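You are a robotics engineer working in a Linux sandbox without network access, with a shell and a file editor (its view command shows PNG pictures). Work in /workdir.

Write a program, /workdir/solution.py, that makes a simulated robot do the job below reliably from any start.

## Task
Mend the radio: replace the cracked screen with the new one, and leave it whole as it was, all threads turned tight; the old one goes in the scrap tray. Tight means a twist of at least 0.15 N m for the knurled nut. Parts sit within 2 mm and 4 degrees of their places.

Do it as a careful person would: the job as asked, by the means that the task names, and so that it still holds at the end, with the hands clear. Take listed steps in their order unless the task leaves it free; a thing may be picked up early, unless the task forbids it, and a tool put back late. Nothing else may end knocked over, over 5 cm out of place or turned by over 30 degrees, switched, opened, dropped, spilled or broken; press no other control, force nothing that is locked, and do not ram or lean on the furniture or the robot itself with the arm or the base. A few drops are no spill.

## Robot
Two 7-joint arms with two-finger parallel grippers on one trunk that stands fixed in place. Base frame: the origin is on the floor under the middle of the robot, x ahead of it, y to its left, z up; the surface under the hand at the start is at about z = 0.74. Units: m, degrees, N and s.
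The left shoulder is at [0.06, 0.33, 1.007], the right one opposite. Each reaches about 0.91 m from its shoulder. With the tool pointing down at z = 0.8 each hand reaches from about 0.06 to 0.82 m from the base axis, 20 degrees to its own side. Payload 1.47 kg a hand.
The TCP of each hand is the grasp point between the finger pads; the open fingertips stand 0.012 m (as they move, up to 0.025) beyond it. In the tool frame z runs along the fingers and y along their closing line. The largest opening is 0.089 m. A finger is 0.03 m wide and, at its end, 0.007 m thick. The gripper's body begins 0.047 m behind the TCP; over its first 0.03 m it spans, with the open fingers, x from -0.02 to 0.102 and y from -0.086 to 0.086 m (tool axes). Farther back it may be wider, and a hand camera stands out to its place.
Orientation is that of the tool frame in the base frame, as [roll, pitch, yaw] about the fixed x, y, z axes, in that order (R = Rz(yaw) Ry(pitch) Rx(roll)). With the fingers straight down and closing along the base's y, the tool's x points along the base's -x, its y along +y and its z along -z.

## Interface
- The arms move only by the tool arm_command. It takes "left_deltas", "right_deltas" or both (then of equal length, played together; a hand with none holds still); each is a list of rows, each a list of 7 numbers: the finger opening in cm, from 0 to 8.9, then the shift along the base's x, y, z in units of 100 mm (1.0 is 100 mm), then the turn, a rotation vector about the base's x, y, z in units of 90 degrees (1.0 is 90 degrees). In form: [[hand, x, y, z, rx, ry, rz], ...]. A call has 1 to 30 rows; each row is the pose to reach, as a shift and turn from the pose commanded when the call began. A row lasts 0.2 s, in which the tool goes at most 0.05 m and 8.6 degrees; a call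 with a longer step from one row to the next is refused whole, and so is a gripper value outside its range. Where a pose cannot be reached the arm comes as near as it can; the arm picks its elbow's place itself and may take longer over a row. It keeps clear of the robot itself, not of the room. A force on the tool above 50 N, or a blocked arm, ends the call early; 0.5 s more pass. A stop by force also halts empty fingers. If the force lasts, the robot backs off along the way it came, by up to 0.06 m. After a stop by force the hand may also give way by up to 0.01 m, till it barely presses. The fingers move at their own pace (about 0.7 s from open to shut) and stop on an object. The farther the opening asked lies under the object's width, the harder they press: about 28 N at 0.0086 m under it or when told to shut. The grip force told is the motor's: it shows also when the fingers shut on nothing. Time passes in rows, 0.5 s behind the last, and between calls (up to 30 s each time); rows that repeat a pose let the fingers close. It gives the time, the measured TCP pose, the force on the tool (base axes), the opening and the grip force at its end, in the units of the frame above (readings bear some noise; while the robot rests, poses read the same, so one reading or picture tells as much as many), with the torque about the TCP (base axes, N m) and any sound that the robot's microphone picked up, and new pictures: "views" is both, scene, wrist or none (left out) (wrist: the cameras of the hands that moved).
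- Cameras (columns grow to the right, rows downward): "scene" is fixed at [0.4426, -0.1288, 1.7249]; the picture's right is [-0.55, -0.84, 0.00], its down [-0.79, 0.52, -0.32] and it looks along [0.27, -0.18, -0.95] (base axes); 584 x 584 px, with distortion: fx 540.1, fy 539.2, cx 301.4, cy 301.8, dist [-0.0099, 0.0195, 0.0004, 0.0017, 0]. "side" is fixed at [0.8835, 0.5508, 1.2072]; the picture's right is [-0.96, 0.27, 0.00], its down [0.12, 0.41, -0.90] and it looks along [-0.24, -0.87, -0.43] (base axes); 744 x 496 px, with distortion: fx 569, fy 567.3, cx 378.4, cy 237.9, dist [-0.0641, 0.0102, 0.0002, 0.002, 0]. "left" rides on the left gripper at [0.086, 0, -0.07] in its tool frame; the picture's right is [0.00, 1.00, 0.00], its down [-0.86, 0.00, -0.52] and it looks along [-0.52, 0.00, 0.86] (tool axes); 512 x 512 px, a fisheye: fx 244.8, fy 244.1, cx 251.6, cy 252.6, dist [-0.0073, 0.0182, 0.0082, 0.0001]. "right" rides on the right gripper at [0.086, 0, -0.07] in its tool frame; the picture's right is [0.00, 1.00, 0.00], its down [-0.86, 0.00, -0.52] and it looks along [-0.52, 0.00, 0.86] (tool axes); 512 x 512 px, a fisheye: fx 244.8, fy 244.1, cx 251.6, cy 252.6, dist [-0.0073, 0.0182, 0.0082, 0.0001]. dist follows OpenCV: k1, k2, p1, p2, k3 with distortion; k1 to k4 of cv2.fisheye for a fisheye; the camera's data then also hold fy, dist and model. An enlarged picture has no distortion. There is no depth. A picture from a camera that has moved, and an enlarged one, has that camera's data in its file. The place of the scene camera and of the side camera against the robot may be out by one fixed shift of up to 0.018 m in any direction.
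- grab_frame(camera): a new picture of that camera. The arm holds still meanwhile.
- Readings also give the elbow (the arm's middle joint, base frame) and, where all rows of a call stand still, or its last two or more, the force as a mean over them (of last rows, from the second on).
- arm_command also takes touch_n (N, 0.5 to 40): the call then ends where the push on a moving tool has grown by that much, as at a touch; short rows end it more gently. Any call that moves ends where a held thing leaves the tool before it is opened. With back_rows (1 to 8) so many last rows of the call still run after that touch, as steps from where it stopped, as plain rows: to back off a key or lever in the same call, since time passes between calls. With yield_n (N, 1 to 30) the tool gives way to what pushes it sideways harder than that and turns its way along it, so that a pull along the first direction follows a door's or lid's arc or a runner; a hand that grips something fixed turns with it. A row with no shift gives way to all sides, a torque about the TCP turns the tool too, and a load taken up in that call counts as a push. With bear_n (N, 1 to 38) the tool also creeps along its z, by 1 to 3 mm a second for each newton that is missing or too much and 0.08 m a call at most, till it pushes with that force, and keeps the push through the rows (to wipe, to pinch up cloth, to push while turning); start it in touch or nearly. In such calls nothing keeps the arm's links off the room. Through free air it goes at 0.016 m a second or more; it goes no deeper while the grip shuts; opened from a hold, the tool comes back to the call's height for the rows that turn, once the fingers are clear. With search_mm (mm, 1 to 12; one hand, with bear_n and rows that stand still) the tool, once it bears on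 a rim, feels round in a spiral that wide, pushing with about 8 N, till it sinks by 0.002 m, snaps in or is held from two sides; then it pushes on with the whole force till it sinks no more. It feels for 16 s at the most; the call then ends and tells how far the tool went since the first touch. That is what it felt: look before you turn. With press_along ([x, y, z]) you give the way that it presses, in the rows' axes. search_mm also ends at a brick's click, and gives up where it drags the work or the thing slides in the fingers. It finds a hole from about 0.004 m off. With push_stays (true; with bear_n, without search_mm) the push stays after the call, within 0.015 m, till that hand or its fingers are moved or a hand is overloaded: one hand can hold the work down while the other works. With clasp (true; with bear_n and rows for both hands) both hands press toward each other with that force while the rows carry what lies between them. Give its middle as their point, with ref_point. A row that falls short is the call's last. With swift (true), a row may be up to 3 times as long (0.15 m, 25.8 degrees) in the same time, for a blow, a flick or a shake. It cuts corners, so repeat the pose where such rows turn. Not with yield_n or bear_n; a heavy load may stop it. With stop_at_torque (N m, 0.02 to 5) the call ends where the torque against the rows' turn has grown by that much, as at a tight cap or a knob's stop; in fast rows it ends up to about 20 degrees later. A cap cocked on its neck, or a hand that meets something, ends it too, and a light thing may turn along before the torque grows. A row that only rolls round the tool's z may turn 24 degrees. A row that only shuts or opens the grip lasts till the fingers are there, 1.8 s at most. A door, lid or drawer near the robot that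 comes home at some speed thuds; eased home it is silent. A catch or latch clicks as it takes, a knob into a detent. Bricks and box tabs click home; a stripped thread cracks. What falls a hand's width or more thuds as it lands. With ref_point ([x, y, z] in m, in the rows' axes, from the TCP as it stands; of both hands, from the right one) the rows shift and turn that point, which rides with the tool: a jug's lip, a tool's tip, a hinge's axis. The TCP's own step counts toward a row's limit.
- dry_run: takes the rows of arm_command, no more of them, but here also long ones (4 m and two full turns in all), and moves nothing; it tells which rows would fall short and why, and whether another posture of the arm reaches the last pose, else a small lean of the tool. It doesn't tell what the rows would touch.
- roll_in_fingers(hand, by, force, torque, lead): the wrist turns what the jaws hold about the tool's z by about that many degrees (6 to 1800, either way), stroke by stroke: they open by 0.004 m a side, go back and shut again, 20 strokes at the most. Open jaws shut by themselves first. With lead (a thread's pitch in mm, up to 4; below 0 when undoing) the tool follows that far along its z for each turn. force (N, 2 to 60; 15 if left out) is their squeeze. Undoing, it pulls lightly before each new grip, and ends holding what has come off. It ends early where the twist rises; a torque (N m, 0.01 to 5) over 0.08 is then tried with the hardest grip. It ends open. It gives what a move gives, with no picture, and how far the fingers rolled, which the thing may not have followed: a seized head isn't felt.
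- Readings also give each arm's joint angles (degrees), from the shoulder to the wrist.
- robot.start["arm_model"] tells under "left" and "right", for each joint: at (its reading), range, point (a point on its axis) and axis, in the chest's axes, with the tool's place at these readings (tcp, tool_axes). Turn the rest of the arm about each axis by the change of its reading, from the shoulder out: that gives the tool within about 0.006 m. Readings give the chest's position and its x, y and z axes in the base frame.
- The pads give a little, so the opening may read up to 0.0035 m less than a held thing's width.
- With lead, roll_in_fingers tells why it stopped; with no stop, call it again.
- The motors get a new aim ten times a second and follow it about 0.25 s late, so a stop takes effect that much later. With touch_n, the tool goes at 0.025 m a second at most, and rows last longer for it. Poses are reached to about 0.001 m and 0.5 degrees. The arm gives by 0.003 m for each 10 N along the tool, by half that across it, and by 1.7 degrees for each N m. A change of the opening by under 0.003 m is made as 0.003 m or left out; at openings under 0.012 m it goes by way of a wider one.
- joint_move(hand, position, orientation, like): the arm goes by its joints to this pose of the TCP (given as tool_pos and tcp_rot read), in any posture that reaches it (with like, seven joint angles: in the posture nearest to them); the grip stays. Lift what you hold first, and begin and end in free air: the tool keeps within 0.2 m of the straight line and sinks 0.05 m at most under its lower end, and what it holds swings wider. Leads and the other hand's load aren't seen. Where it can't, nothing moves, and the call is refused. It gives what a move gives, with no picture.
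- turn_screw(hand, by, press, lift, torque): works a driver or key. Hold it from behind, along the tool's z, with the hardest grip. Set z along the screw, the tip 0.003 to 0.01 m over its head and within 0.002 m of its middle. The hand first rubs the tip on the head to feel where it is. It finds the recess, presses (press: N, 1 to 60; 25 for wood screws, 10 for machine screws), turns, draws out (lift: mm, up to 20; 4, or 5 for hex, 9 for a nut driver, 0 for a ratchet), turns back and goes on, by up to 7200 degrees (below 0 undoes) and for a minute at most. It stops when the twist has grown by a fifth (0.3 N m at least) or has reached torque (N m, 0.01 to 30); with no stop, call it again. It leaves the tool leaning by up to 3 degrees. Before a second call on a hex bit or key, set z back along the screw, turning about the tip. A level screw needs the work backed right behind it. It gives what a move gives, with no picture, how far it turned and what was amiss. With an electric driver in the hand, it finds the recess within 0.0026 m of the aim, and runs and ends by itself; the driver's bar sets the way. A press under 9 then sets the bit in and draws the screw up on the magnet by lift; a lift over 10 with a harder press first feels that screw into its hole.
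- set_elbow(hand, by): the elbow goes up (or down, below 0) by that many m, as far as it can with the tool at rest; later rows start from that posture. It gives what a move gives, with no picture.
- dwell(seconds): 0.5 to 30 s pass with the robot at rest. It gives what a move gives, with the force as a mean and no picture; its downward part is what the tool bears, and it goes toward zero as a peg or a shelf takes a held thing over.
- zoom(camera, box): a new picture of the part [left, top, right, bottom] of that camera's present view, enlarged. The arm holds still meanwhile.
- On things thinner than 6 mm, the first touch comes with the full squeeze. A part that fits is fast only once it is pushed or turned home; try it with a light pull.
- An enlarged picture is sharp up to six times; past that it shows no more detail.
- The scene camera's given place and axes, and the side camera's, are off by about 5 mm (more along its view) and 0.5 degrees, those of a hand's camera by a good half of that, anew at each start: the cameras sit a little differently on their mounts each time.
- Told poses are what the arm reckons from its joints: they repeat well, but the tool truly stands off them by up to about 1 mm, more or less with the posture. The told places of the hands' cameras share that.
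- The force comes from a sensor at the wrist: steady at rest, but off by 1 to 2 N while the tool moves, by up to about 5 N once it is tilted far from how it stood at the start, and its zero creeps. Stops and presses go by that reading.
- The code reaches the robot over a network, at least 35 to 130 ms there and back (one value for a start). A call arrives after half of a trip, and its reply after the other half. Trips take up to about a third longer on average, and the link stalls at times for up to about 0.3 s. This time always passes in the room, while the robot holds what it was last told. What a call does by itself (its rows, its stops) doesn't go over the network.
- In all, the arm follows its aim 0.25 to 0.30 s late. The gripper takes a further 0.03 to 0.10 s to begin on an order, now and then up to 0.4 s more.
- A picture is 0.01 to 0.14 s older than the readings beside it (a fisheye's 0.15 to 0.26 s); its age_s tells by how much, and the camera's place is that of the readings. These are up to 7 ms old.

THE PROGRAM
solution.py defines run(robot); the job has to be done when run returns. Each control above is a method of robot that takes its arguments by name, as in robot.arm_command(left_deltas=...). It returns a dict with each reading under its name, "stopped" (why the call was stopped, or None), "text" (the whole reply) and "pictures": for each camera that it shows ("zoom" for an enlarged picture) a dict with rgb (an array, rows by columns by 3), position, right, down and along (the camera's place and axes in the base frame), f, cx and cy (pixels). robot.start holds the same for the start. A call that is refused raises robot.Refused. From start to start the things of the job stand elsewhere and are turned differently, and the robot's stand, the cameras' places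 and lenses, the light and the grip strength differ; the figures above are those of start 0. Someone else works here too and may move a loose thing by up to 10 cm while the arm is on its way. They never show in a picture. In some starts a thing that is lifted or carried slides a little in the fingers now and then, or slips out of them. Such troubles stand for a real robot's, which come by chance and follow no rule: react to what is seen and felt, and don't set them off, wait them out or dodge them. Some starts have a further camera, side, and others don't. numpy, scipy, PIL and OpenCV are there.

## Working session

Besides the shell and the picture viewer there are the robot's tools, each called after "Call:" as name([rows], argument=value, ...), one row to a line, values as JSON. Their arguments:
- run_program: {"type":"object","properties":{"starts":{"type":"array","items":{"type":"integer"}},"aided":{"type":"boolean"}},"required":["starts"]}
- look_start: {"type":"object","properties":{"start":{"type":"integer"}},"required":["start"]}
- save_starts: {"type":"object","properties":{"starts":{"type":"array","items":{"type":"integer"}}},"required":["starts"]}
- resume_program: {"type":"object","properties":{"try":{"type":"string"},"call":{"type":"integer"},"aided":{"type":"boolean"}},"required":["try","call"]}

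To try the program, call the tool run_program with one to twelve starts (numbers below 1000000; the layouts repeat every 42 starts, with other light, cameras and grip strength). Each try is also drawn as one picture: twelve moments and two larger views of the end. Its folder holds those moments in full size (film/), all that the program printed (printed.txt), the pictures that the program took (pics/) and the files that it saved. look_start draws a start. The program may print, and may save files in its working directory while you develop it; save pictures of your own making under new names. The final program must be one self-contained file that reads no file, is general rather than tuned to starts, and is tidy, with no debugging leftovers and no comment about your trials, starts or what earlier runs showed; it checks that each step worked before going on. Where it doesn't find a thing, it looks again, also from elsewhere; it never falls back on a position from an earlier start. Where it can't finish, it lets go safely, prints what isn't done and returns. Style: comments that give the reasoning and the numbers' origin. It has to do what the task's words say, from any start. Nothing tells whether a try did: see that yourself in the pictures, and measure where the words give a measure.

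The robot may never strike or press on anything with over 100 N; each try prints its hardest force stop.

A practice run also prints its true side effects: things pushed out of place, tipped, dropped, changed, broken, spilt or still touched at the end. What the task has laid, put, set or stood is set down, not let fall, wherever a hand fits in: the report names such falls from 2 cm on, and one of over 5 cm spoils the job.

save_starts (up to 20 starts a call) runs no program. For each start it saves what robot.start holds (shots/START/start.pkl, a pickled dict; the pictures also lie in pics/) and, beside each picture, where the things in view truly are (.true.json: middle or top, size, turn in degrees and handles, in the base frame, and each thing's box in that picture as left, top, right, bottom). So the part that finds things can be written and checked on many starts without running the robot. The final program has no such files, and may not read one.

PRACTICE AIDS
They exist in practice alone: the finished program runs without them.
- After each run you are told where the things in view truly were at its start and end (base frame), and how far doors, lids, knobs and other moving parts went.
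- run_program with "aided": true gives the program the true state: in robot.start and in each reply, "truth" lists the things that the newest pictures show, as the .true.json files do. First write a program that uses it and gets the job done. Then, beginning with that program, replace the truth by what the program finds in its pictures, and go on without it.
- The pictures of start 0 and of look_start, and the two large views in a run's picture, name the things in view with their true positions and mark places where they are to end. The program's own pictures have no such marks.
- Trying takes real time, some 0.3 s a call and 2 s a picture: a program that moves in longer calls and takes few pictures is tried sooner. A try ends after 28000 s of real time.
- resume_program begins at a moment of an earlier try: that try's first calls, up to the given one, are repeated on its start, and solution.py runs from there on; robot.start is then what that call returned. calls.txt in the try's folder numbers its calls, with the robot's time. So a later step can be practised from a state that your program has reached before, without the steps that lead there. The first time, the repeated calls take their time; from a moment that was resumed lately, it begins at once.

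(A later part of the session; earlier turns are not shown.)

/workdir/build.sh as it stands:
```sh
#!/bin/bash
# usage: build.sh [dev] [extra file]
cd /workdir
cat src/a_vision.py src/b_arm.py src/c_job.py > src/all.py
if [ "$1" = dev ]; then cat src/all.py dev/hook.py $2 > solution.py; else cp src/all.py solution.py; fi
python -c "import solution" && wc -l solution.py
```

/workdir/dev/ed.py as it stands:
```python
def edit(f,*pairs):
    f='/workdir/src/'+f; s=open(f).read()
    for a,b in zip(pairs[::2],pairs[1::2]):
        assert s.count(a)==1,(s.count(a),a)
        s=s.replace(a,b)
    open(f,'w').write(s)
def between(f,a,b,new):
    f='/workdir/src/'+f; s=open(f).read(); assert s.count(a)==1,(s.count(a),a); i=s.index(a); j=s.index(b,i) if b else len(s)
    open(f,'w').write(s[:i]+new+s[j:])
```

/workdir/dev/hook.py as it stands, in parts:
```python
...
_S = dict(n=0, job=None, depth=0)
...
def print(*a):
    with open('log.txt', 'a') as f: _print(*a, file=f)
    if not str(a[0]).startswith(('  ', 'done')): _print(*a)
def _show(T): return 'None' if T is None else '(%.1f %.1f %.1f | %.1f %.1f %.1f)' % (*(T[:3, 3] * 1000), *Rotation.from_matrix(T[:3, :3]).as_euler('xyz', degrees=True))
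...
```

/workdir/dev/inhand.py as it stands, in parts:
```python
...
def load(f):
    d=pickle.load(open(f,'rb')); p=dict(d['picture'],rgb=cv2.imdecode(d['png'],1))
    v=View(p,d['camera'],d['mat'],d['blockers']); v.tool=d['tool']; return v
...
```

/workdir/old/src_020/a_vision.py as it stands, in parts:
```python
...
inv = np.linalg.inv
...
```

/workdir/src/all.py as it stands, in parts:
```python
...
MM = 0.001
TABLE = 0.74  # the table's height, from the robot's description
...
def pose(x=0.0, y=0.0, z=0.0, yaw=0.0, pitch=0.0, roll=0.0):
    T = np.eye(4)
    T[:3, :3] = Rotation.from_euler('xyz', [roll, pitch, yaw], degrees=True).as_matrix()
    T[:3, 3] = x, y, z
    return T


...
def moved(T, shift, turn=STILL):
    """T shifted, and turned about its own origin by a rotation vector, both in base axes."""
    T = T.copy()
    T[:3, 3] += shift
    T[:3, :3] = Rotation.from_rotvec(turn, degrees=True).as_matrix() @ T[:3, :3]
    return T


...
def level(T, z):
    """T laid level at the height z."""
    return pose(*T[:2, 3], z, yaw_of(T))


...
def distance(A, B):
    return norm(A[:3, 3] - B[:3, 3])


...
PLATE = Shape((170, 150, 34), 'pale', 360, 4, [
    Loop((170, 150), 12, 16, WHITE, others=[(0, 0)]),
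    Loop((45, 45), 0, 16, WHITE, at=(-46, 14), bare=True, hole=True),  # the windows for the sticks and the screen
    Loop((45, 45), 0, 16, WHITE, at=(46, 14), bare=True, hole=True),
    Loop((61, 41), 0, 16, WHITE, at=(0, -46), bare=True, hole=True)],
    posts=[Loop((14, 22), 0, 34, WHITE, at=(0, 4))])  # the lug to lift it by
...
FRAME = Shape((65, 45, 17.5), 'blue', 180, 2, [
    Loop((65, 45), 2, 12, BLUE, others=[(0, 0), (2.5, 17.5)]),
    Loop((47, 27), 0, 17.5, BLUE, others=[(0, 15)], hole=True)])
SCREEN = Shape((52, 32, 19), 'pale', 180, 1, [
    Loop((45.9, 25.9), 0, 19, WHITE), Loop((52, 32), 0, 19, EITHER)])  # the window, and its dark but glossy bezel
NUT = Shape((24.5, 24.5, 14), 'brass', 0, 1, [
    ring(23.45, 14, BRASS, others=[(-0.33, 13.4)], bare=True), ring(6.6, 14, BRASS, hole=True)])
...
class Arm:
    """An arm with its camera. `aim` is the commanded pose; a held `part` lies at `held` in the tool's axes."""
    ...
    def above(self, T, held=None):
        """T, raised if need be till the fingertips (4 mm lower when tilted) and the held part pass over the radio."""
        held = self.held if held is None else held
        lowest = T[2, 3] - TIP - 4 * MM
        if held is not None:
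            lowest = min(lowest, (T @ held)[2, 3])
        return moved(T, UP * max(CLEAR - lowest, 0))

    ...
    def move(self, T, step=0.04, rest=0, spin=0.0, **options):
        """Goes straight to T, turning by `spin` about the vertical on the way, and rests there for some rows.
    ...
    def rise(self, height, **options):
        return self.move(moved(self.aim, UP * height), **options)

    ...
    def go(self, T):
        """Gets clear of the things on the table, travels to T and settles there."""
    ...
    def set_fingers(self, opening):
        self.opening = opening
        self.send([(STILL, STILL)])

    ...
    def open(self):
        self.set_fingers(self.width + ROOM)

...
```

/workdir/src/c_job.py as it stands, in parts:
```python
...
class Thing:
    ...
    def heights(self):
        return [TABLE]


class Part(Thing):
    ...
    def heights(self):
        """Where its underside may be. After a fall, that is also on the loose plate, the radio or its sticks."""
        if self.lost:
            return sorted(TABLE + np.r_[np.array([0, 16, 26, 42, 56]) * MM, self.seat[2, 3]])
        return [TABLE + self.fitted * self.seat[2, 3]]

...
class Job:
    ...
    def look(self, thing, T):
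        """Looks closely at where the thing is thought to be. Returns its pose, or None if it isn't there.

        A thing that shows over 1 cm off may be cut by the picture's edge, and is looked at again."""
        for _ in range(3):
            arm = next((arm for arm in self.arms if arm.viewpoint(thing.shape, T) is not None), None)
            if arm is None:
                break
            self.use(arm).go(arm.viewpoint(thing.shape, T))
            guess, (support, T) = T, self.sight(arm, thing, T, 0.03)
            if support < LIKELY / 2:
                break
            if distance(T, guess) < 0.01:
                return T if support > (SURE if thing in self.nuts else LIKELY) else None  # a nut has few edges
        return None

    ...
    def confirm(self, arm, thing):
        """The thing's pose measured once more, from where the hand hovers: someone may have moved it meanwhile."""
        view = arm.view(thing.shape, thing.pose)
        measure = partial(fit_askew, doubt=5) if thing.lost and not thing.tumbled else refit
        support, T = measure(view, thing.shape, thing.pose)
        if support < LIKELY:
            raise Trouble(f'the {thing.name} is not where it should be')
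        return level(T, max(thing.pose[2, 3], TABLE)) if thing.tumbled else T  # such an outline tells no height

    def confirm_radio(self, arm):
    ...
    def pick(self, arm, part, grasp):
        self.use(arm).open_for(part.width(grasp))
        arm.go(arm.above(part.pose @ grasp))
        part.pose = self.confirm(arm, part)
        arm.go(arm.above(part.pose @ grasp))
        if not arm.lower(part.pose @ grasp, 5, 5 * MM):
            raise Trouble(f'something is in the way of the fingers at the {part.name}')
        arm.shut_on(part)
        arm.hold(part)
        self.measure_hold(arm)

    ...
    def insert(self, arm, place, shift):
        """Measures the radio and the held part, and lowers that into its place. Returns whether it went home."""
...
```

```bash
cd /workdir && python - <<'EOF'
import json
for t in json.load(open('/workdir/shots/0/pics/000_scene.true.json')):
    print(t)
EOF
cat > dev/left.py <<'EOF'
import sys,re,glob,numpy as np,collections
R=collections.defaultdict(list); Z=collections.defaultdict(list)
seat=dict(SCREEN=21,FRAME=26,PLATE=26,NUT=42+5.83)
for run in sorted(sum((glob.glob(f'/workdir/runs/{a}_start*') for a in sys.argv[1:]),[])):
    cur=None
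    for l in open(run+'/log.txt'):
        m=re.search(r'\] ([rl]) (\S+) \d+ \[.*?\].*? -> \[([^]]*)\]',l)
        if m:
            z=float(m[3].split()[2]); side=m[1]
            if cur:
                if m[2]=='set_fingers': R[cur[0],'ok'].append(zs[-1]-cur[1]); cur=None
                else: zs.append(z)
        m=re.search(r'\] (askew|fit|recog) (\S+) (\S+) \(([^)]*)\) d',l)
        if m:
            pz=float(m[4].split()[2])
            if 'confirm_radio' in m[3]:
                if cur: R[cur[0],'miss'].append(min(zs)-cur[1]); cur=None
                rz=pz-(26 if m[2]=='PLATE' else 0)
            if 'measure_hold<insert' in m[3]: cur=(m[2],rz+seat[m[2]]-(pz-z)); zs=[]
            if 'confirm<' in m[3] and side=='r': Z[m[2],m[3],round(pz/15)].append(pz)
for k,v in sorted(R.items()): print(k,len(v),np.round(np.percentile(v,[0,10,50,90,100]),1))
for k,v in sorted(Z.items()): print(k,len(v),np.round(np.percentile(v,[0,10,50,90,100]),1))
EOF
python dev/left.py 026 030 031
```

```text
time_s
things
('FRAME', 'ok') 36 [-0.7 -0.6 -0.2  0.1  1.4]
('NUT', 'miss') 12 [2.1 2.4 4.  4.6 4.7]
('NUT', 'ok') 72 [-1.  -0.4  0.2  0.9  2. ]
('PLATE', 'miss') 4 [4.2 4.4 4.8 5.2 5.3]
('PLATE', 'ok') 36 [-0.4 -0.1  0.2  0.8  1. ]
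('SCREEN', 'ok') 36 [-0.1  0.1  0.3  0.7  0.9]
('BODY', 'confirm<confirm_radio', 49) 112 [737.5 739.1 739.6 740.  740.8]
('FRAME', 'confirm<install', 51) 36 [763.7 764.2 765.  765.6 766. ]
('FRAME', 'confirm<pick', 49) 39 [738.3 738.6 739.1 741.  741.3]
('FRAME', 'confirm<pick', 51) 36 [763.2 764.8 765.2 766.2 767.3]
('NUT', 'confirm<install', 52) 41 [785.1 786.4 787.2 787.5 787.5]
('NUT', 'confirm<install', 53) 31 [787.6 787.6 787.8 788.6 788.8]
('NUT', 'confirm<pick', 49) 76 [738.1 739.5 740.  740.4 741.3]
('PLATE', 'confirm<confirm_radio', 51) 228 [763.4 765.5 765.9 766.4 767.1]
('PLATE', 'confirm<install', 51) 36 [763.4 764.4 765.5 766.3 767. ]
('PLATE', 'confirm<pick', 49) 36 [738.2 739.7 740.  740.2 740.4]
('PLATE', 'confirm<pick', 51) 36 [764.1 765.7 765.9 766.1 766.4]
('SCREEN', 'confirm<install', 51) 36 [758.5 759.9 760.8 761.5 761.7]
('SCREEN', 'confirm<pick', 49) 44 [735.8 737.9 738.6 739.  739.4]
('SCREEN', 'confirm<pick', 51) 36 [759.1 760.5 761.  761.4 761.5]
('TRAY', 'confirm<scrap', 49) 14 [738.4 738.7 739.1 739.3 739.4]
```

```bash
cd /workdir && python - <<'EOF'
import sys; sys.path.insert(0,'dev')
from ed import *
edit('c_job.py',
"""        return level(T, max(thing.pose[2, 3], TABLE)) if thing.tumbled else T  # such an outline tells no height
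""","""        return T
""",
"""        part.pose = self.confirm(arm, part)
        arm.go(arm.above(part.pose @ grasp))
""",
"""
        # Distance is what a camera tells worst, so the part is taken where the line of sight meets its known height.
        seen = self.confirm(arm, part)
        ray, height = (seen - arm.camera)[:3, 3], max(part.pose[2, 3], TABLE) if part.lost else part.heights()[0]
        part.pose = moved(seen, ray * (height - seen[2, 3]) / ray[2])
        arm.go(arm.above(part.pose @ grasp))
""")
EOF
cat > dev/drop.py <<'EOF'

# ======== forced drops (development only)
_D = dict(rng=None, left=4, carry=False)
def _drop(arm, how):
    _D['left'] -= 1
    print('DROP', arm.part.name, how, '#%d' % _S['n'], _show(arm.tool @ arm.held))
    opening = arm.opening
    arm.set_fingers(arm.width + 0.012)
    arm.set_fingers(0.0)
_hold = Arm.hold
def _h(self, part):
    if _D['rng'] is None:
        _D['rng'] = np.random.default_rng(int(self.robot.start['pictures']['scene']['rgb'].sum()))
    r = _D['rng'].random()
    _D['carry'] = False
    if _D['left'] and r < 0.25:
        self.part, self.held, part.fitted = part, inv(self.tool) @ part.pose, False
        self.rise(min(_D['rng'].uniform(0.01, 0.045), (self.above(self.aim) - self.aim)[2, 3]), step=8 * MM)
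        _drop(self, 'lifting')
    _hold(self, part)
    _D['carry'] = _D['left'] and r > 0.85
Arm.hold = _h
_travel = Arm.travel
def _t(self, T):
    if self.part and _D['carry'] and distance(self.aim, T) > 0.04:
        _D['carry'] = False
        self.move(moved(self.aim, (T - self.aim)[:3, 3] * _D['rng'].uniform(0, 1)), step=0.025)
        _drop(self, 'carrying')
    return _travel(self, T)
Arm.travel = _t
_note = Arm.note
def _n(self, reply):
    if 'truth' in reply: _S['truth'] = reply['truth']
    return _note(self, reply)
Arm.note = _n
EOF
./build.sh && python dev/mock.py | awk '{print $2}' | sort | uniq -c; ./build.sh dev dev/drop.py
```

```text
1373 solution.py
     42 OK
1497 solution.py
```

Call:
run_program(starts=[130,131,132,133,134,135,136,137,138,139,140,141], aided=true)

```text
start 130: the program ran to its end; ended at 955 s after 582 calls; force stops 0; side effects: none; picture: runs/032_start130/film.png
truly, at the start (base frame, m): radio body middle [0.632, -0.178, 0.773], turned -140.0 degrees; new screen middle [0.577, 0.003, 0.749], turned 131.0 degrees; screen frame middle [0.59, -0.128, 0.775], turned -140.0 degrees; face plate middle [0.619, -0.163, 0.783], turned -140.0 degrees; knurled nut middle [0.636, -0.084, 0.789], turned -140.0 degrees; knurled nut middle [0.538, -0.166, 0.789], turned -140.0 degrees; cracked screen middle [0.59, -0.128, 0.77], turned -140.0 degrees; scrap top [0.711, 0.052, 0.744], turned -70.0 degrees; scrap tray middle [0.711, 0.052, 0.752], turned -70.0 degrees
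truly, at the end (base frame, m): radio body middle [0.63, -0.176, 0.773], turned -140.0 degrees; new screen middle [0.589, -0.126, 0.77], turned -140.0 degrees; screen frame middle [0.588, -0.126, 0.775], turned -140.0 degrees; face plate middle [0.617, -0.161, 0.783], turned -140.0 degrees; knurled nut middle [0.634, -0.082, 0.789], turned -59.0 degrees; knurled nut middle [0.536, -0.164, 0.789], turned -93.0 degrees; cracked screen middle [0.711, 0.052, 0.753], turned 157.0 degrees; scrap top [0.711, 0.052, 0.744], turned -70.0 degrees
fit the new screen: the new screen slipped out of the fingers
DROP new screen lifting #270 (410.7 -619.7 758.9 | 0.0 0.0 -39.5)
DROP face plate carrying #341 (526.4 -399.0 816.4 | 0.0 0.0 -140.3)
fit the face plate: the face plate slipped out of the fingers
DROP left nut carrying #383 (616.9 -78.0 816.3 | 0.0 0.0 26.7)
screw the left nut on tight: the left nut slipped out of the fingers
DROP left nut lifting #396 (616.1 -77.9 791.7 | 0.1 -0.1 26.9)
screw the left nut on tight: the left nut slipped out of the fingers
the radio is mended
END clock 955.0 calls 582

start 131: the program ran to its end; ended at 824 s after 516 calls; force stops 0; side effects: none; picture: runs/032_start131/film.png
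truly, at the start (base frame, m): radio body middle [0.639, -0.284, 0.773], turned -120.0 degrees; new screen middle [0.535, -0.084, 0.749], turned 163.0 degrees; screen frame middle [0.583, -0.25, 0.775], turned -120.0 degrees; face plate middle [0.622, -0.274, 0.783], turned -120.0 degrees; knurled nut middle [0.612, -0.193, 0.789], turned -120.0 degrees; knurled nut middle [0.547, -0.304, 0.789], turned -120.0 degrees; cracked screen middle [0.583, -0.25, 0.77], turned -120.0 degrees; scrap top [0.449, 0.06, 0.744], turned 39.0 degrees; scrap tray middle [0.449, 0.06, 0.752], turned 39.0 degrees
truly, at the end (base frame, m): radio body middle [0.638, -0.281, 0.773], turned -120.0 degrees; new screen middle [0.581, -0.248, 0.77], turned -120.0 degrees; screen frame middle [0.581, -0.248, 0.775], turned -120.0 degrees; face plate middle [0.62, -0.271, 0.783], turned -120.0 degrees; knurled nut middle [0.609, -0.191, 0.789], turned -41.0 degrees; knurled nut middle [0.545, -0.302, 0.789], turned 137.0 degrees; cracked screen middle [0.448, 0.06, 0.753], turned -134.0 degrees; scrap top [0.449, 0.06, 0.744], turned 39.0 degrees
DROP right nut carrying #144 (545.1 -301.3 815.7 | 0.0 -0.1 -0.9)
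unscrew the right nut: the right nut slipped out of the fingers
DROP right nut lifting #165 (546.2 -303.4 816.4 | 0.0 0.2 153.6)
unscrew the right nut: the right nut slipped out of the fingers
DROP face plate lifting #203 (621.4 -272.5 783.9 | 0.0 0.0 -120.1)
take out the face plate: the face plate slipped out of the fingers
DROP face plate lifting #215 (619.8 -272.9 788.7 | -0.1 -0.0 -120.1)
take out the face plate: the face plate slipped out of the fingers
the radio is mended
END clock 824.1 calls 516

start 132: the program ran to its end; ended at 1471 s after 817 calls; force stops 0; side effects: none; picture: runs/032_start132/film.png
truly, at the start (base frame, m): radio body middle [0.585, -0.184, 0.773], turned -123.0 degrees; new screen middle [0.581, -0.008, 0.749], turned 145.0 degrees; screen frame middle [0.53, -0.148, 0.775], turned -123.0 degrees; face plate middle [0.569, -0.173, 0.783], turned -123.0 degrees; knurled nut middle [0.561, -0.092, 0.789], turned -123.0 degrees; knurled nut middle [0.492, -0.2, 0.789], turned -123.0 degrees; cracked screen middle [0.53, -0.148, 0.77], turned -123.0 degrees; scrap top [0.643, 0.157, 0.744], turned -72.0 degrees; scrap tray middle [0.643, 0.157, 0.752], turned -72.0 degrees
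truly, at the end (base frame, m): radio body middle [0.585, -0.182, 0.773], turned -122.0 degrees; new screen middle [0.529, -0.147, 0.77], turned 57.0 degrees; screen frame middle [0.529, -0.147, 0.775], turned -122.0 degrees; face plate middle [0.568, -0.171, 0.783], turned -122.0 degrees; knurled nut middle [0.56, -0.09, 0.789], turned -61.0 degrees; knurled nut middle [0.491, -0.198, 0.789], turned -78.0 degrees; cracked screen middle [0.642, 0.157, 0.753], turned 163.0 degrees; scrap top [0.643, 0.157, 0.744], turned -72.0 degrees
DROP face plate carrying #157 (529.1 -229.9 815.8 | 0.0 0.0 -122.5)
take out the face plate: the face plate slipped out of the fingers
DROP screen frame lifting #272 (394.9 -74.8 776.4 | 0.0 0.0 -121.7)
fit the screen frame: the screen frame slipped out of the fingers
DROP screen frame carrying #292 (526.6 -144.9 817.2 | 0.0 0.0 -123.2)
fit the screen frame: the screen frame slipped out of the fingers
DROP screen frame carrying #368 (441.7 -9.7 816.2 | 0.0 0.0 142.9)
fit the screen frame: the screen frame slipped out of the fingers
fit the screen frame: the screen frame is not where it should be
fit the face plate: the face plate does not go into its seat
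fit the face plate: the face plate does not go into its seat
the radio is mended
END clock 1471.1 calls 817

start 133: the program ran to its end; ended at 825 s after 502 calls; force stops 0; side effects: none; picture: runs/032_start133/film.png
truly, at the start (base frame, m): radio body middle [0.547, -0.168, 0.773], turned -159.0 degrees; new screen middle [0.4, 0.102, 0.749], turned 95.0 degrees; screen frame middle [0.524, -0.107, 0.775], turned -159.0 degrees; face plate middle [0.541, -0.15, 0.783], turned -159.0 degrees; knurled nut middle [0.583, -0.081, 0.789], turned -159.0 degrees; knurled nut middle [0.463, -0.126, 0.789], turned -159.0 degrees; cracked screen middle [0.524, -0.107, 0.77], turned -159.0 degrees; scrap top [0.674, 0.13, 0.744], turned 136.0 degrees
truly, at the end (base frame, m): radio body middle [0.547, -0.166, 0.773], turned -160.0 degrees; new screen middle [0.524, -0.104, 0.77], turned -160.0 degrees; screen frame middle [0.524, -0.105, 0.775], turned -159.0 degrees; face plate middle [0.54, -0.147, 0.783], turned -159.0 degrees; knurled nut middle [0.582, -0.078, 0.789], turned -122.0 degrees; knurled nut middle [0.462, -0.123, 0.789], turned -105.0 degrees; cracked screen middle [0.673, 0.13, 0.753], turned 162.0 degrees; scrap top [0.674, 0.13, 0.744], turned 136.0 degrees
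DROP screen frame lifting #174 (523.4 -106.8 808.7 | 0.0 -0.1 -159.6)
take out the screen frame: the screen frame slipped out of the fingers
DROP screen frame carrying #188 (452.1 -48.3 816.5 | 0.1 -0.0 -159.2)
take out the screen frame: the screen frame slipped out of the fingers
DROP cracked screen lifting #205 (523.8 -105.8 774.3 | 0.0 0.0 -159.4)
put the cracked screen in the scrap tray: the cracked screen slipped out of the fingers
DROP new screen carrying #267 (506.6 -77.4 816.5 | 0.0 0.0 95.3)
fit the new screen: the new screen slipped out of the fingers
the radio is mended
END clock 824.5 calls 502

start 134: the program ran to its end; ended at 1098 s after 603 calls; force stops 1, the hardest at 53 N; side effects: none; picture: runs/032_start134/film.png
truly, at the start (base frame, m): radio body middle [0.574, -0.186, 0.773], turned -75.0 degrees; new screen middle [0.652, -0.031, 0.749], turned 117.0 degrees; screen frame middle [0.511, -0.203, 0.775], turned -75.0 degrees; face plate middle [0.555, -0.191, 0.783], turned -75.0 degrees; knurled nut middle [0.49, -0.143, 0.789], turned -75.0 degrees; knurled nut middle [0.524, -0.266, 0.789], turned -75.0 degrees; cracked screen middle [0.511, -0.203, 0.77], turned -75.0 degrees; scrap top [0.351, -0.004, 0.744], turned -132.0 degrees; scrap tray middle [0.351, -0.004, 0.752], turned -132.0 degrees
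truly, at the end (base frame, m): radio body middle [0.574, -0.186, 0.773], turned -75.0 degrees; new screen middle [0.511, -0.202, 0.77], turned 105.0 degrees; screen frame middle [0.511, -0.202, 0.775], turned -75.0 degrees; face plate middle [0.558, -0.19, 0.791], turned -75.0 degrees; knurled nut middle [0.453, -0.151, 0.747], turned 1.0 degrees; knurled nut middle [0.605, -0.385, 0.747], turned -4.0 degrees; cracked screen middle [0.35, -0.004, 0.753], turned -132.0 degrees; scrap top [0.351, -0.004, 0.744], turned -132.0 degrees
DROP left nut carrying #82 (452.4 -151.5 815.7 | 0.1 -0.2 17.8)
unscrew the left nut: the left nut slipped out of the fingers
DROP new screen lifting #217 (651.5 -31.2 773.5 | 0.0 0.0 117.2)
fit the new screen: the new screen slipped out of the fingers
DROP new screen lifting #235 (651.7 -31.3 780.2 | 0.0 0.0 115.4)
fit the new screen: the new screen slipped out of the fingers
DROP screen frame carrying #277 (435.6 -202.0 816.1 | 0.0 0.0 -74.6)
fit the screen frame: the screen frame slipped out of the fingers
screw the left nut on tight: something is in the way of the fingers at the left nut
screw the left nut on tight: something is in the way of the fingers at the left nut
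screw the left nut on tight: the right arm met something on its way
screw the left nut on tight: the right arm did not get where it was sent
screw the left nut on tight: the right arm did not get where it was sent
screw the left nut on tight: the right arm did not get where it was sent
not done: screw the left nut on tight; screw the right nut on tight; see that the cracked screen still lies in the tray
END clock 1098.1 calls 603

start 135: the program ran to its end; ended at 947 s after 560 calls; force stops 0; side effects: none; picture: runs/032_start135/film.png
truly, at the start (base frame, m): radio body middle [0.709, -0.266, 0.773], turned -50.0 degrees; new screen middle [0.586, -0.062, 0.749], turned 20.0 degrees; screen frame middle [0.658, -0.308, 0.775], turned -50.0 degrees; face plate middle [0.694, -0.279, 0.783], turned -50.0 degrees; knurled nut middle [0.614, -0.262, 0.789], turned -50.0 degrees; knurled nut middle [0.696, -0.36, 0.789], turned -50.0 degrees; cracked screen middle [0.658, -0.308, 0.77], turned -50.0 degrees; scrap top [0.741, 0.158, 0.744], turned -61.0 degrees; scrap tray middle [0.741, 0.158, 0.752], turned -61.0 degrees
truly, at the end (base frame, m): radio body middle [0.707, -0.267, 0.773], turned -50.0 degrees; new screen middle [0.657, -0.308, 0.77], turned -50.0 degrees; screen frame middle [0.657, -0.309, 0.775], turned -50.0 degrees; face plate middle [0.692, -0.279, 0.783], turned -50.0 degrees; knurled nut middle [0.613, -0.262, 0.789], turned 18.0 degrees; knurled nut middle [0.695, -0.36, 0.789], turned -84.0 degrees; cracked screen middle [0.74, 0.158, 0.753], turned -14.0 degrees; scrap top [0.741, 0.158, 0.744], turned -61.0 degrees
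DROP right nut carrying #145 (728.8 -471.5 816.4 | 0.1 -0.1 -0.9)
unscrew the right nut: the right nut slipped out of the fingers
DROP right nut carrying #163 (731.1 -475.7 816.2 | 0.0 0.0 -160.4)
unscrew the right nut: the right nut slipped out of the fingers
DROP screen frame carrying #203 (662.8 -358.5 816.4 | 0.0 0.0 -50.1)
take out the screen frame: the screen frame slipped out of the fingers
DROP screen frame carrying #217 (520.7 -148.0 817.4 | 0.3 -0.1 22.2)
take out the screen frame: the screen frame slipped out of the fingers
the radio is mended
END clock 946.5 calls 560

start 136: the program ran to its end; ended at 875 s after 536 calls; force stops 0; side effects: none; picture: runs/032_start136/film.png
truly, at the start (base frame, m): radio body middle [0.67, -0.248, 0.773], turned -89.0 degrees; new screen middle [0.648, -0.016, 0.749], turned -89.0 degrees; screen frame middle [0.604, -0.249, 0.775], turned -89.0 degrees; face plate middle [0.65, -0.248, 0.783], turned -89.0 degrees; knurled nut middle [0.599, -0.185, 0.789], turned -89.0 degrees; knurled nut middle [0.601, -0.313, 0.789], turned -89.0 degrees; cracked screen middle [0.604, -0.249, 0.77], turned -89.0 degrees; scrap top [0.817, 0.002, 0.744], turned 65.0 degrees
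truly, at the end (base frame, m): radio body middle [0.667, -0.248, 0.773], turned -89.0 degrees; new screen middle [0.601, -0.25, 0.77], turned -88.0 degrees; screen frame middle [0.601, -0.249, 0.775], turned -88.0 degrees; face plate middle [0.647, -0.249, 0.783], turned -89.0 degrees; knurled nut middle [0.595, -0.186, 0.789], turned -37.0 degrees; knurled nut middle [0.598, -0.314, 0.789], turned -38.0 degrees; cracked screen middle [0.818, 0.003, 0.753], turned 156.0 degrees; scrap top [0.817, 0.002, 0.744], turned 65.0 degrees
DROP right nut lifting #142 (600.5 -313.3 808.2 | -0.1 0.0 147.9)
unscrew the right nut: the right nut slipped out of the fingers
DROP face plate lifting #181 (649.2 -248.5 804.1 | 0.0 0.0 -89.2)
take out the face plate: the face plate slipped out of the fingers
DROP screen frame lifting #213 (602.8 -248.6 780.3 | 0.0 0.0 -89.2)
take out the screen frame: the screen frame slipped out of the fingers
DROP cracked screen lifting #266 (620.2 98.7 762.3 | 0.0 0.0 158.0)
put the cracked screen in the scrap tray: the cracked screen slipped out of the fingers
the radio is mended
END clock 874.6 calls 536

start 137: the program ran to its end; ended at 479 s after 264 calls; force stops 0; side effects: none; picture: runs/032_start137/film.png
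truly, at the start (base frame, m): radio body middle [0.678, -0.206, 0.773], turned -138.0 degrees; new screen middle [0.773, -0.007, 0.749], turned -36.0 degrees; screen frame middle [0.634, -0.157, 0.775], turned -138.0 degrees; face plate middle [0.665, -0.192, 0.783], turned -138.0 degrees; knurled nut middle [0.679, -0.112, 0.789], turned -138.0 degrees; knurled nut middle [0.584, -0.197, 0.789], turned -138.0 degrees; cracked screen middle [0.634, -0.157, 0.77], turned -138.0 degrees; scrap top [0.717, 0.262, 0.744], turned -96.0 degrees; scrap tray middle [0.717, 0.262, 0.752], turned -96.0 degrees
truly, at the end (base frame, m): radio body middle [0.677, -0.205, 0.773], turned -138.0 degrees; new screen middle [0.773, -0.007, 0.749], turned -36.0 degrees; screen frame middle [0.535, -0.039, 0.749], turned -139.0 degrees; face plate middle [0.62, -0.445, 0.757], turned -138.0 degrees; knurled nut middle [0.655, 0.01, 0.747], turned -43.0 degrees; knurled nut middle [0.466, -0.195, 0.747], turned -47.0 degrees; cracked screen middle [0.633, -0.156, 0.77], turned -138.0 degrees; scrap top [0.717, 0.262, 0.744], turned -96.0 degrees
DROP cracked screen lifting #197 (632.5 -157.0 772.8 | 0.0 0.0 -138.1)
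put the cracked screen in the scrap tray: the cracked screen slipped out of the fingers
put the cracked screen in the scrap tray: the fingers did not shut on the cracked screen
put the cracked screen in the scrap tray: the fingers did not shut on the cracked screen
put the cracked screen in the scrap tray: the fingers did not shut on the cracked screen
put the cracked screen in the scrap tray: the fingers did not shut on the cracked screen
put the cracked screen in the scrap tray: the cracked screen is not where it should be
not done: put the cracked screen in the scrap tray; fit the new screen; fit the screen frame; fit the face plate; screw the left nut on tight; screw the right nut on tight; see that the cracked screen still lies in the tray
END clock 479.0 calls 264

start 138: the program ran to its end; ended at 859 s after 503 calls; force stops 0; side effects: none; picture: runs/032_start138/film.png
truly, at the start (base frame, m): radio body middle [0.398, -0.092, 0.773], turned -76.0 degrees; new screen middle [0.424, 0.072, 0.749], turned -177.0 degrees; screen frame middle [0.334, -0.108, 0.775], turned -76.0 degrees; face plate middle [0.378, -0.097, 0.783], turned -76.0 degrees; knurled nut middle [0.314, -0.047, 0.789], turned -76.0 degrees; knurled nut middle [0.346, -0.171, 0.789], turned -76.0 degrees; cracked screen middle [0.334, -0.108, 0.77], turned -76.0 degrees; scrap top [0.618, 0.022, 0.744], turned -98.0 degrees; scrap tray middle [0.618, 0.022, 0.752], turned -98.0 degrees
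truly, at the end (base frame, m): radio body middle [0.396, -0.094, 0.773], turned -76.0 degrees; new screen middle [0.333, -0.11, 0.77], turned 104.0 degrees; screen frame middle [0.333, -0.111, 0.775], turned -76.0 degrees; face plate middle [0.377, -0.099, 0.783], turned -76.0 degrees; knurled nut middle [0.313, -0.05, 0.789], turned -26.0 degrees; knurled nut middle [0.344, -0.174, 0.789], turned -5.0 degrees; cracked screen middle [0.617, 0.022, 0.753], turned 32.0 degrees; scrap top [0.618, 0.022, 0.744], turned -98.0 degrees
DROP left nut lifting #80 (313.5 -47.8 809.1 | 0.0 -0.2 -165.4)
unscrew the left nut: the left nut slipped out of the fingers
DROP cracked screen lifting #214 (333.5 -109.5 774.1 | 0.0 0.0 -75.2)
put the cracked screen in the scrap tray: the cracked screen slipped out of the fingers
put the cracked screen in the scrap tray: the fingers did not shut on the cracked screen
the radio is mended
END clock 858.8 calls 503

start 139: the program ran to its end; ended at 582 s after 317 calls; force stops 0; side effects: none; picture: runs/032_start139/film.png
truly, at the start (base frame, m): radio body middle [0.672, -0.114, 0.773], turned -91.0 degrees; new screen middle [0.406, 0.133, 0.749], turned 106.0 degrees; screen frame middle [0.606, -0.113, 0.775], turned -91.0 degrees; face plate middle [0.652, -0.114, 0.783], turned -91.0 degrees; knurled nut middle [0.603, -0.049, 0.789], turned -91.0 degrees; knurled nut middle [0.601, -0.177, 0.789], turned -91.0 degrees; cracked screen middle [0.606, -0.113, 0.77], turned -91.0 degrees; scrap top [0.631, 0.126, 0.744], turned 2.0 degrees; scrap tray middle [0.631, 0.126, 0.752], turned 2.0 degrees
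truly, at the end (base frame, m): radio body middle [0.671, -0.114, 0.773], turned -91.0 degrees; new screen middle [0.406, 0.133, 0.749], turned 106.0 degrees; screen frame middle [0.72, -0.299, 0.749], turned -90.0 degrees; face plate middle [0.395, -0.099, 0.757], turned -91.0 degrees; knurled nut middle [0.52, -0.264, 0.747], turned -1.0 degrees; knurled nut middle [0.615, -0.309, 0.747], turned -4.0 degrees; cracked screen middle [0.545, 0.077, 0.749], turned -89.0 degrees; scrap top [0.631, 0.126, 0.744], turned 2.0 degrees
DROP right nut lifting #138 (602.2 -177.7 815.7 | 0.0 0.1 167.8)
unscrew the right nut: the right nut slipped out of the fingers
DROP face plate carrying #178 (567.8 -110.1 816.1 | -0.4 0.2 -90.9)
take out the face plate: the face plate slipped out of the fingers
DROP screen frame carrying #212 (676.1 -227.9 816.7 | -0.2 0.4 -91.0)
take out the screen frame: the screen frame slipped out of the fingers
DROP cracked screen carrying #250 (544.7 75.7 815.7 | 0.0 0.0 -90.8)
put the cracked screen in the scrap tray: the cracked screen slipped out of the fingers
put the cracked screen in the scrap tray: something is in the way of the fingers at the cracked screen
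put the cracked screen in the scrap tray: something is in the way of the fingers at the cracked screen
put the cracked screen in the scrap tray: something is in the way of the fingers at the cracked screen
put the cracked screen in the scrap tray: something is in the way of the fingers at the cracked screen
put the cracked screen in the scrap tray: something is in the way of the fingers at the cracked screen
not done: put the cracked screen in the scrap tray; fit the new screen; fit the screen frame; fit the face plate; screw the left nut on tight; screw the right nut on tight; see that the cracked screen still lies in the tray
END clock 582.0 calls 317

start 140: the program ran to its end; ended at 899 s after 552 calls; force stops 0; side effects: none; picture: runs/032_start140/film.png
truly, at the start (base frame, m): radio body middle [0.697, -0.429, 0.773], turned -30.0 degrees; new screen middle [0.707, -0.22, 0.749], turned 11.0 degrees; screen frame middle [0.664, -0.486, 0.775], turned -30.0 degrees; face plate middle [0.687, -0.446, 0.783], turned -30.0 degrees; knurled nut middle [0.607, -0.457, 0.789], turned -30.0 degrees; knurled nut middle [0.718, -0.521, 0.789], turned -30.0 degrees; cracked screen middle [0.664, -0.486, 0.77], turned -30.0 degrees; scrap top [0.612, -0.091, 0.744], turned -16.0 degrees; scrap tray middle [0.612, -0.091, 0.752], turned -16.0 degrees
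truly, at the end (base frame, m): radio body middle [0.703, -0.435, 0.773], turned -24.0 degrees; new screen middle [0.678, -0.495, 0.77], turned -24.0 degrees; screen frame middle [0.677, -0.495, 0.775], turned -23.0 degrees; face plate middle [0.696, -0.453, 0.783], turned -23.0 degrees; knurled nut middle [0.617, -0.473, 0.789], turned 27.0 degrees; knurled nut middle [0.734, -0.524, 0.789], turned 27.0 degrees; cracked screen middle [0.612, -0.091, 0.753], turned 23.0 degrees; scrap top [0.612, -0.091, 0.744], turned -16.0 degrees
DROP left nut lifting #84 (606.8 -458.8 814.2 | -0.1 0.2 132.4)
unscrew the left nut: the left nut slipped out of the fingers
DROP left nut carrying #107 (552.0 -424.6 816.2 | 0.1 0.0 -12.3)
unscrew the left nut: the left nut slipped out of the fingers
DROP left nut lifting #143 (508.8 -285.0 756.8 | -0.1 0.0 5.6)
unscrew the left nut: the left nut slipped out of the fingers
DROP screen frame lifting #270 (676.5 -493.4 781.4 | 0.0 0.0 -24.0)
take out the screen frame: the screen frame slipped out of the fingers
the radio is mended
END clock 899.1 calls 552

start 141: the program ran to its end; ended at 942 s after 574 calls; force stops 0; side effects: none; picture: runs/032_start141/film.png
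truly, at the start (base frame, m): radio body middle [0.67, -0.221, 0.773], turned -44.0 degrees; new screen middle [0.674, -0.013, 0.749], turned 152.0 degrees; screen frame middle [0.625, -0.268, 0.775], turned -44.0 degrees; face plate middle [0.657, -0.235, 0.783], turned -44.0 degrees; knurled nut middle [0.576, -0.227, 0.789], turned -44.0 degrees; knurled nut middle [0.668, -0.315, 0.789], turned -44.0 degrees; cracked screen middle [0.625, -0.268, 0.77], turned -44.0 degrees; scrap top [0.86, 0.164, 0.744], turned -133.0 degrees
truly, at the end (base frame, m): radio body middle [0.672, -0.216, 0.773], turned -44.0 degrees; new screen middle [0.627, -0.264, 0.77], turned 136.0 degrees; screen frame middle [0.627, -0.264, 0.775], turned -44.0 degrees; face plate middle [0.659, -0.231, 0.783], turned -44.0 degrees; knurled nut middle [0.578, -0.223, 0.789], turned -126.0 degrees; knurled nut middle [0.67, -0.311, 0.789], turned 18.0 degrees; cracked screen middle [0.86, 0.164, 0.753], turned -13.0 degrees; scrap top [0.86, 0.164, 0.744], turned -133.0 degrees
DROP left nut lifting #86 (576.6 -226.3 815.3 | 0.3 0.1 142.2)
unscrew the left nut: the left nut slipped out of the fingers
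DROP left nut carrying #109 (547.7 -222.1 815.2 | 0.1 -0.1 -3.5)
unscrew the left nut: the left nut slipped out of the fingers
DROP face plate lifting #239 (657.1 -230.9 786.0 | 0.0 0.0 -42.8)
take out the face plate: the face plate slipped out of the fingers
DROP face plate carrying #253 (655.0 -236.8 815.2 | 0.0 0.0 -42.9)
take out the face plate: the face plate slipped out of the fingers
the radio is mended
END clock 941.8 calls 574
```

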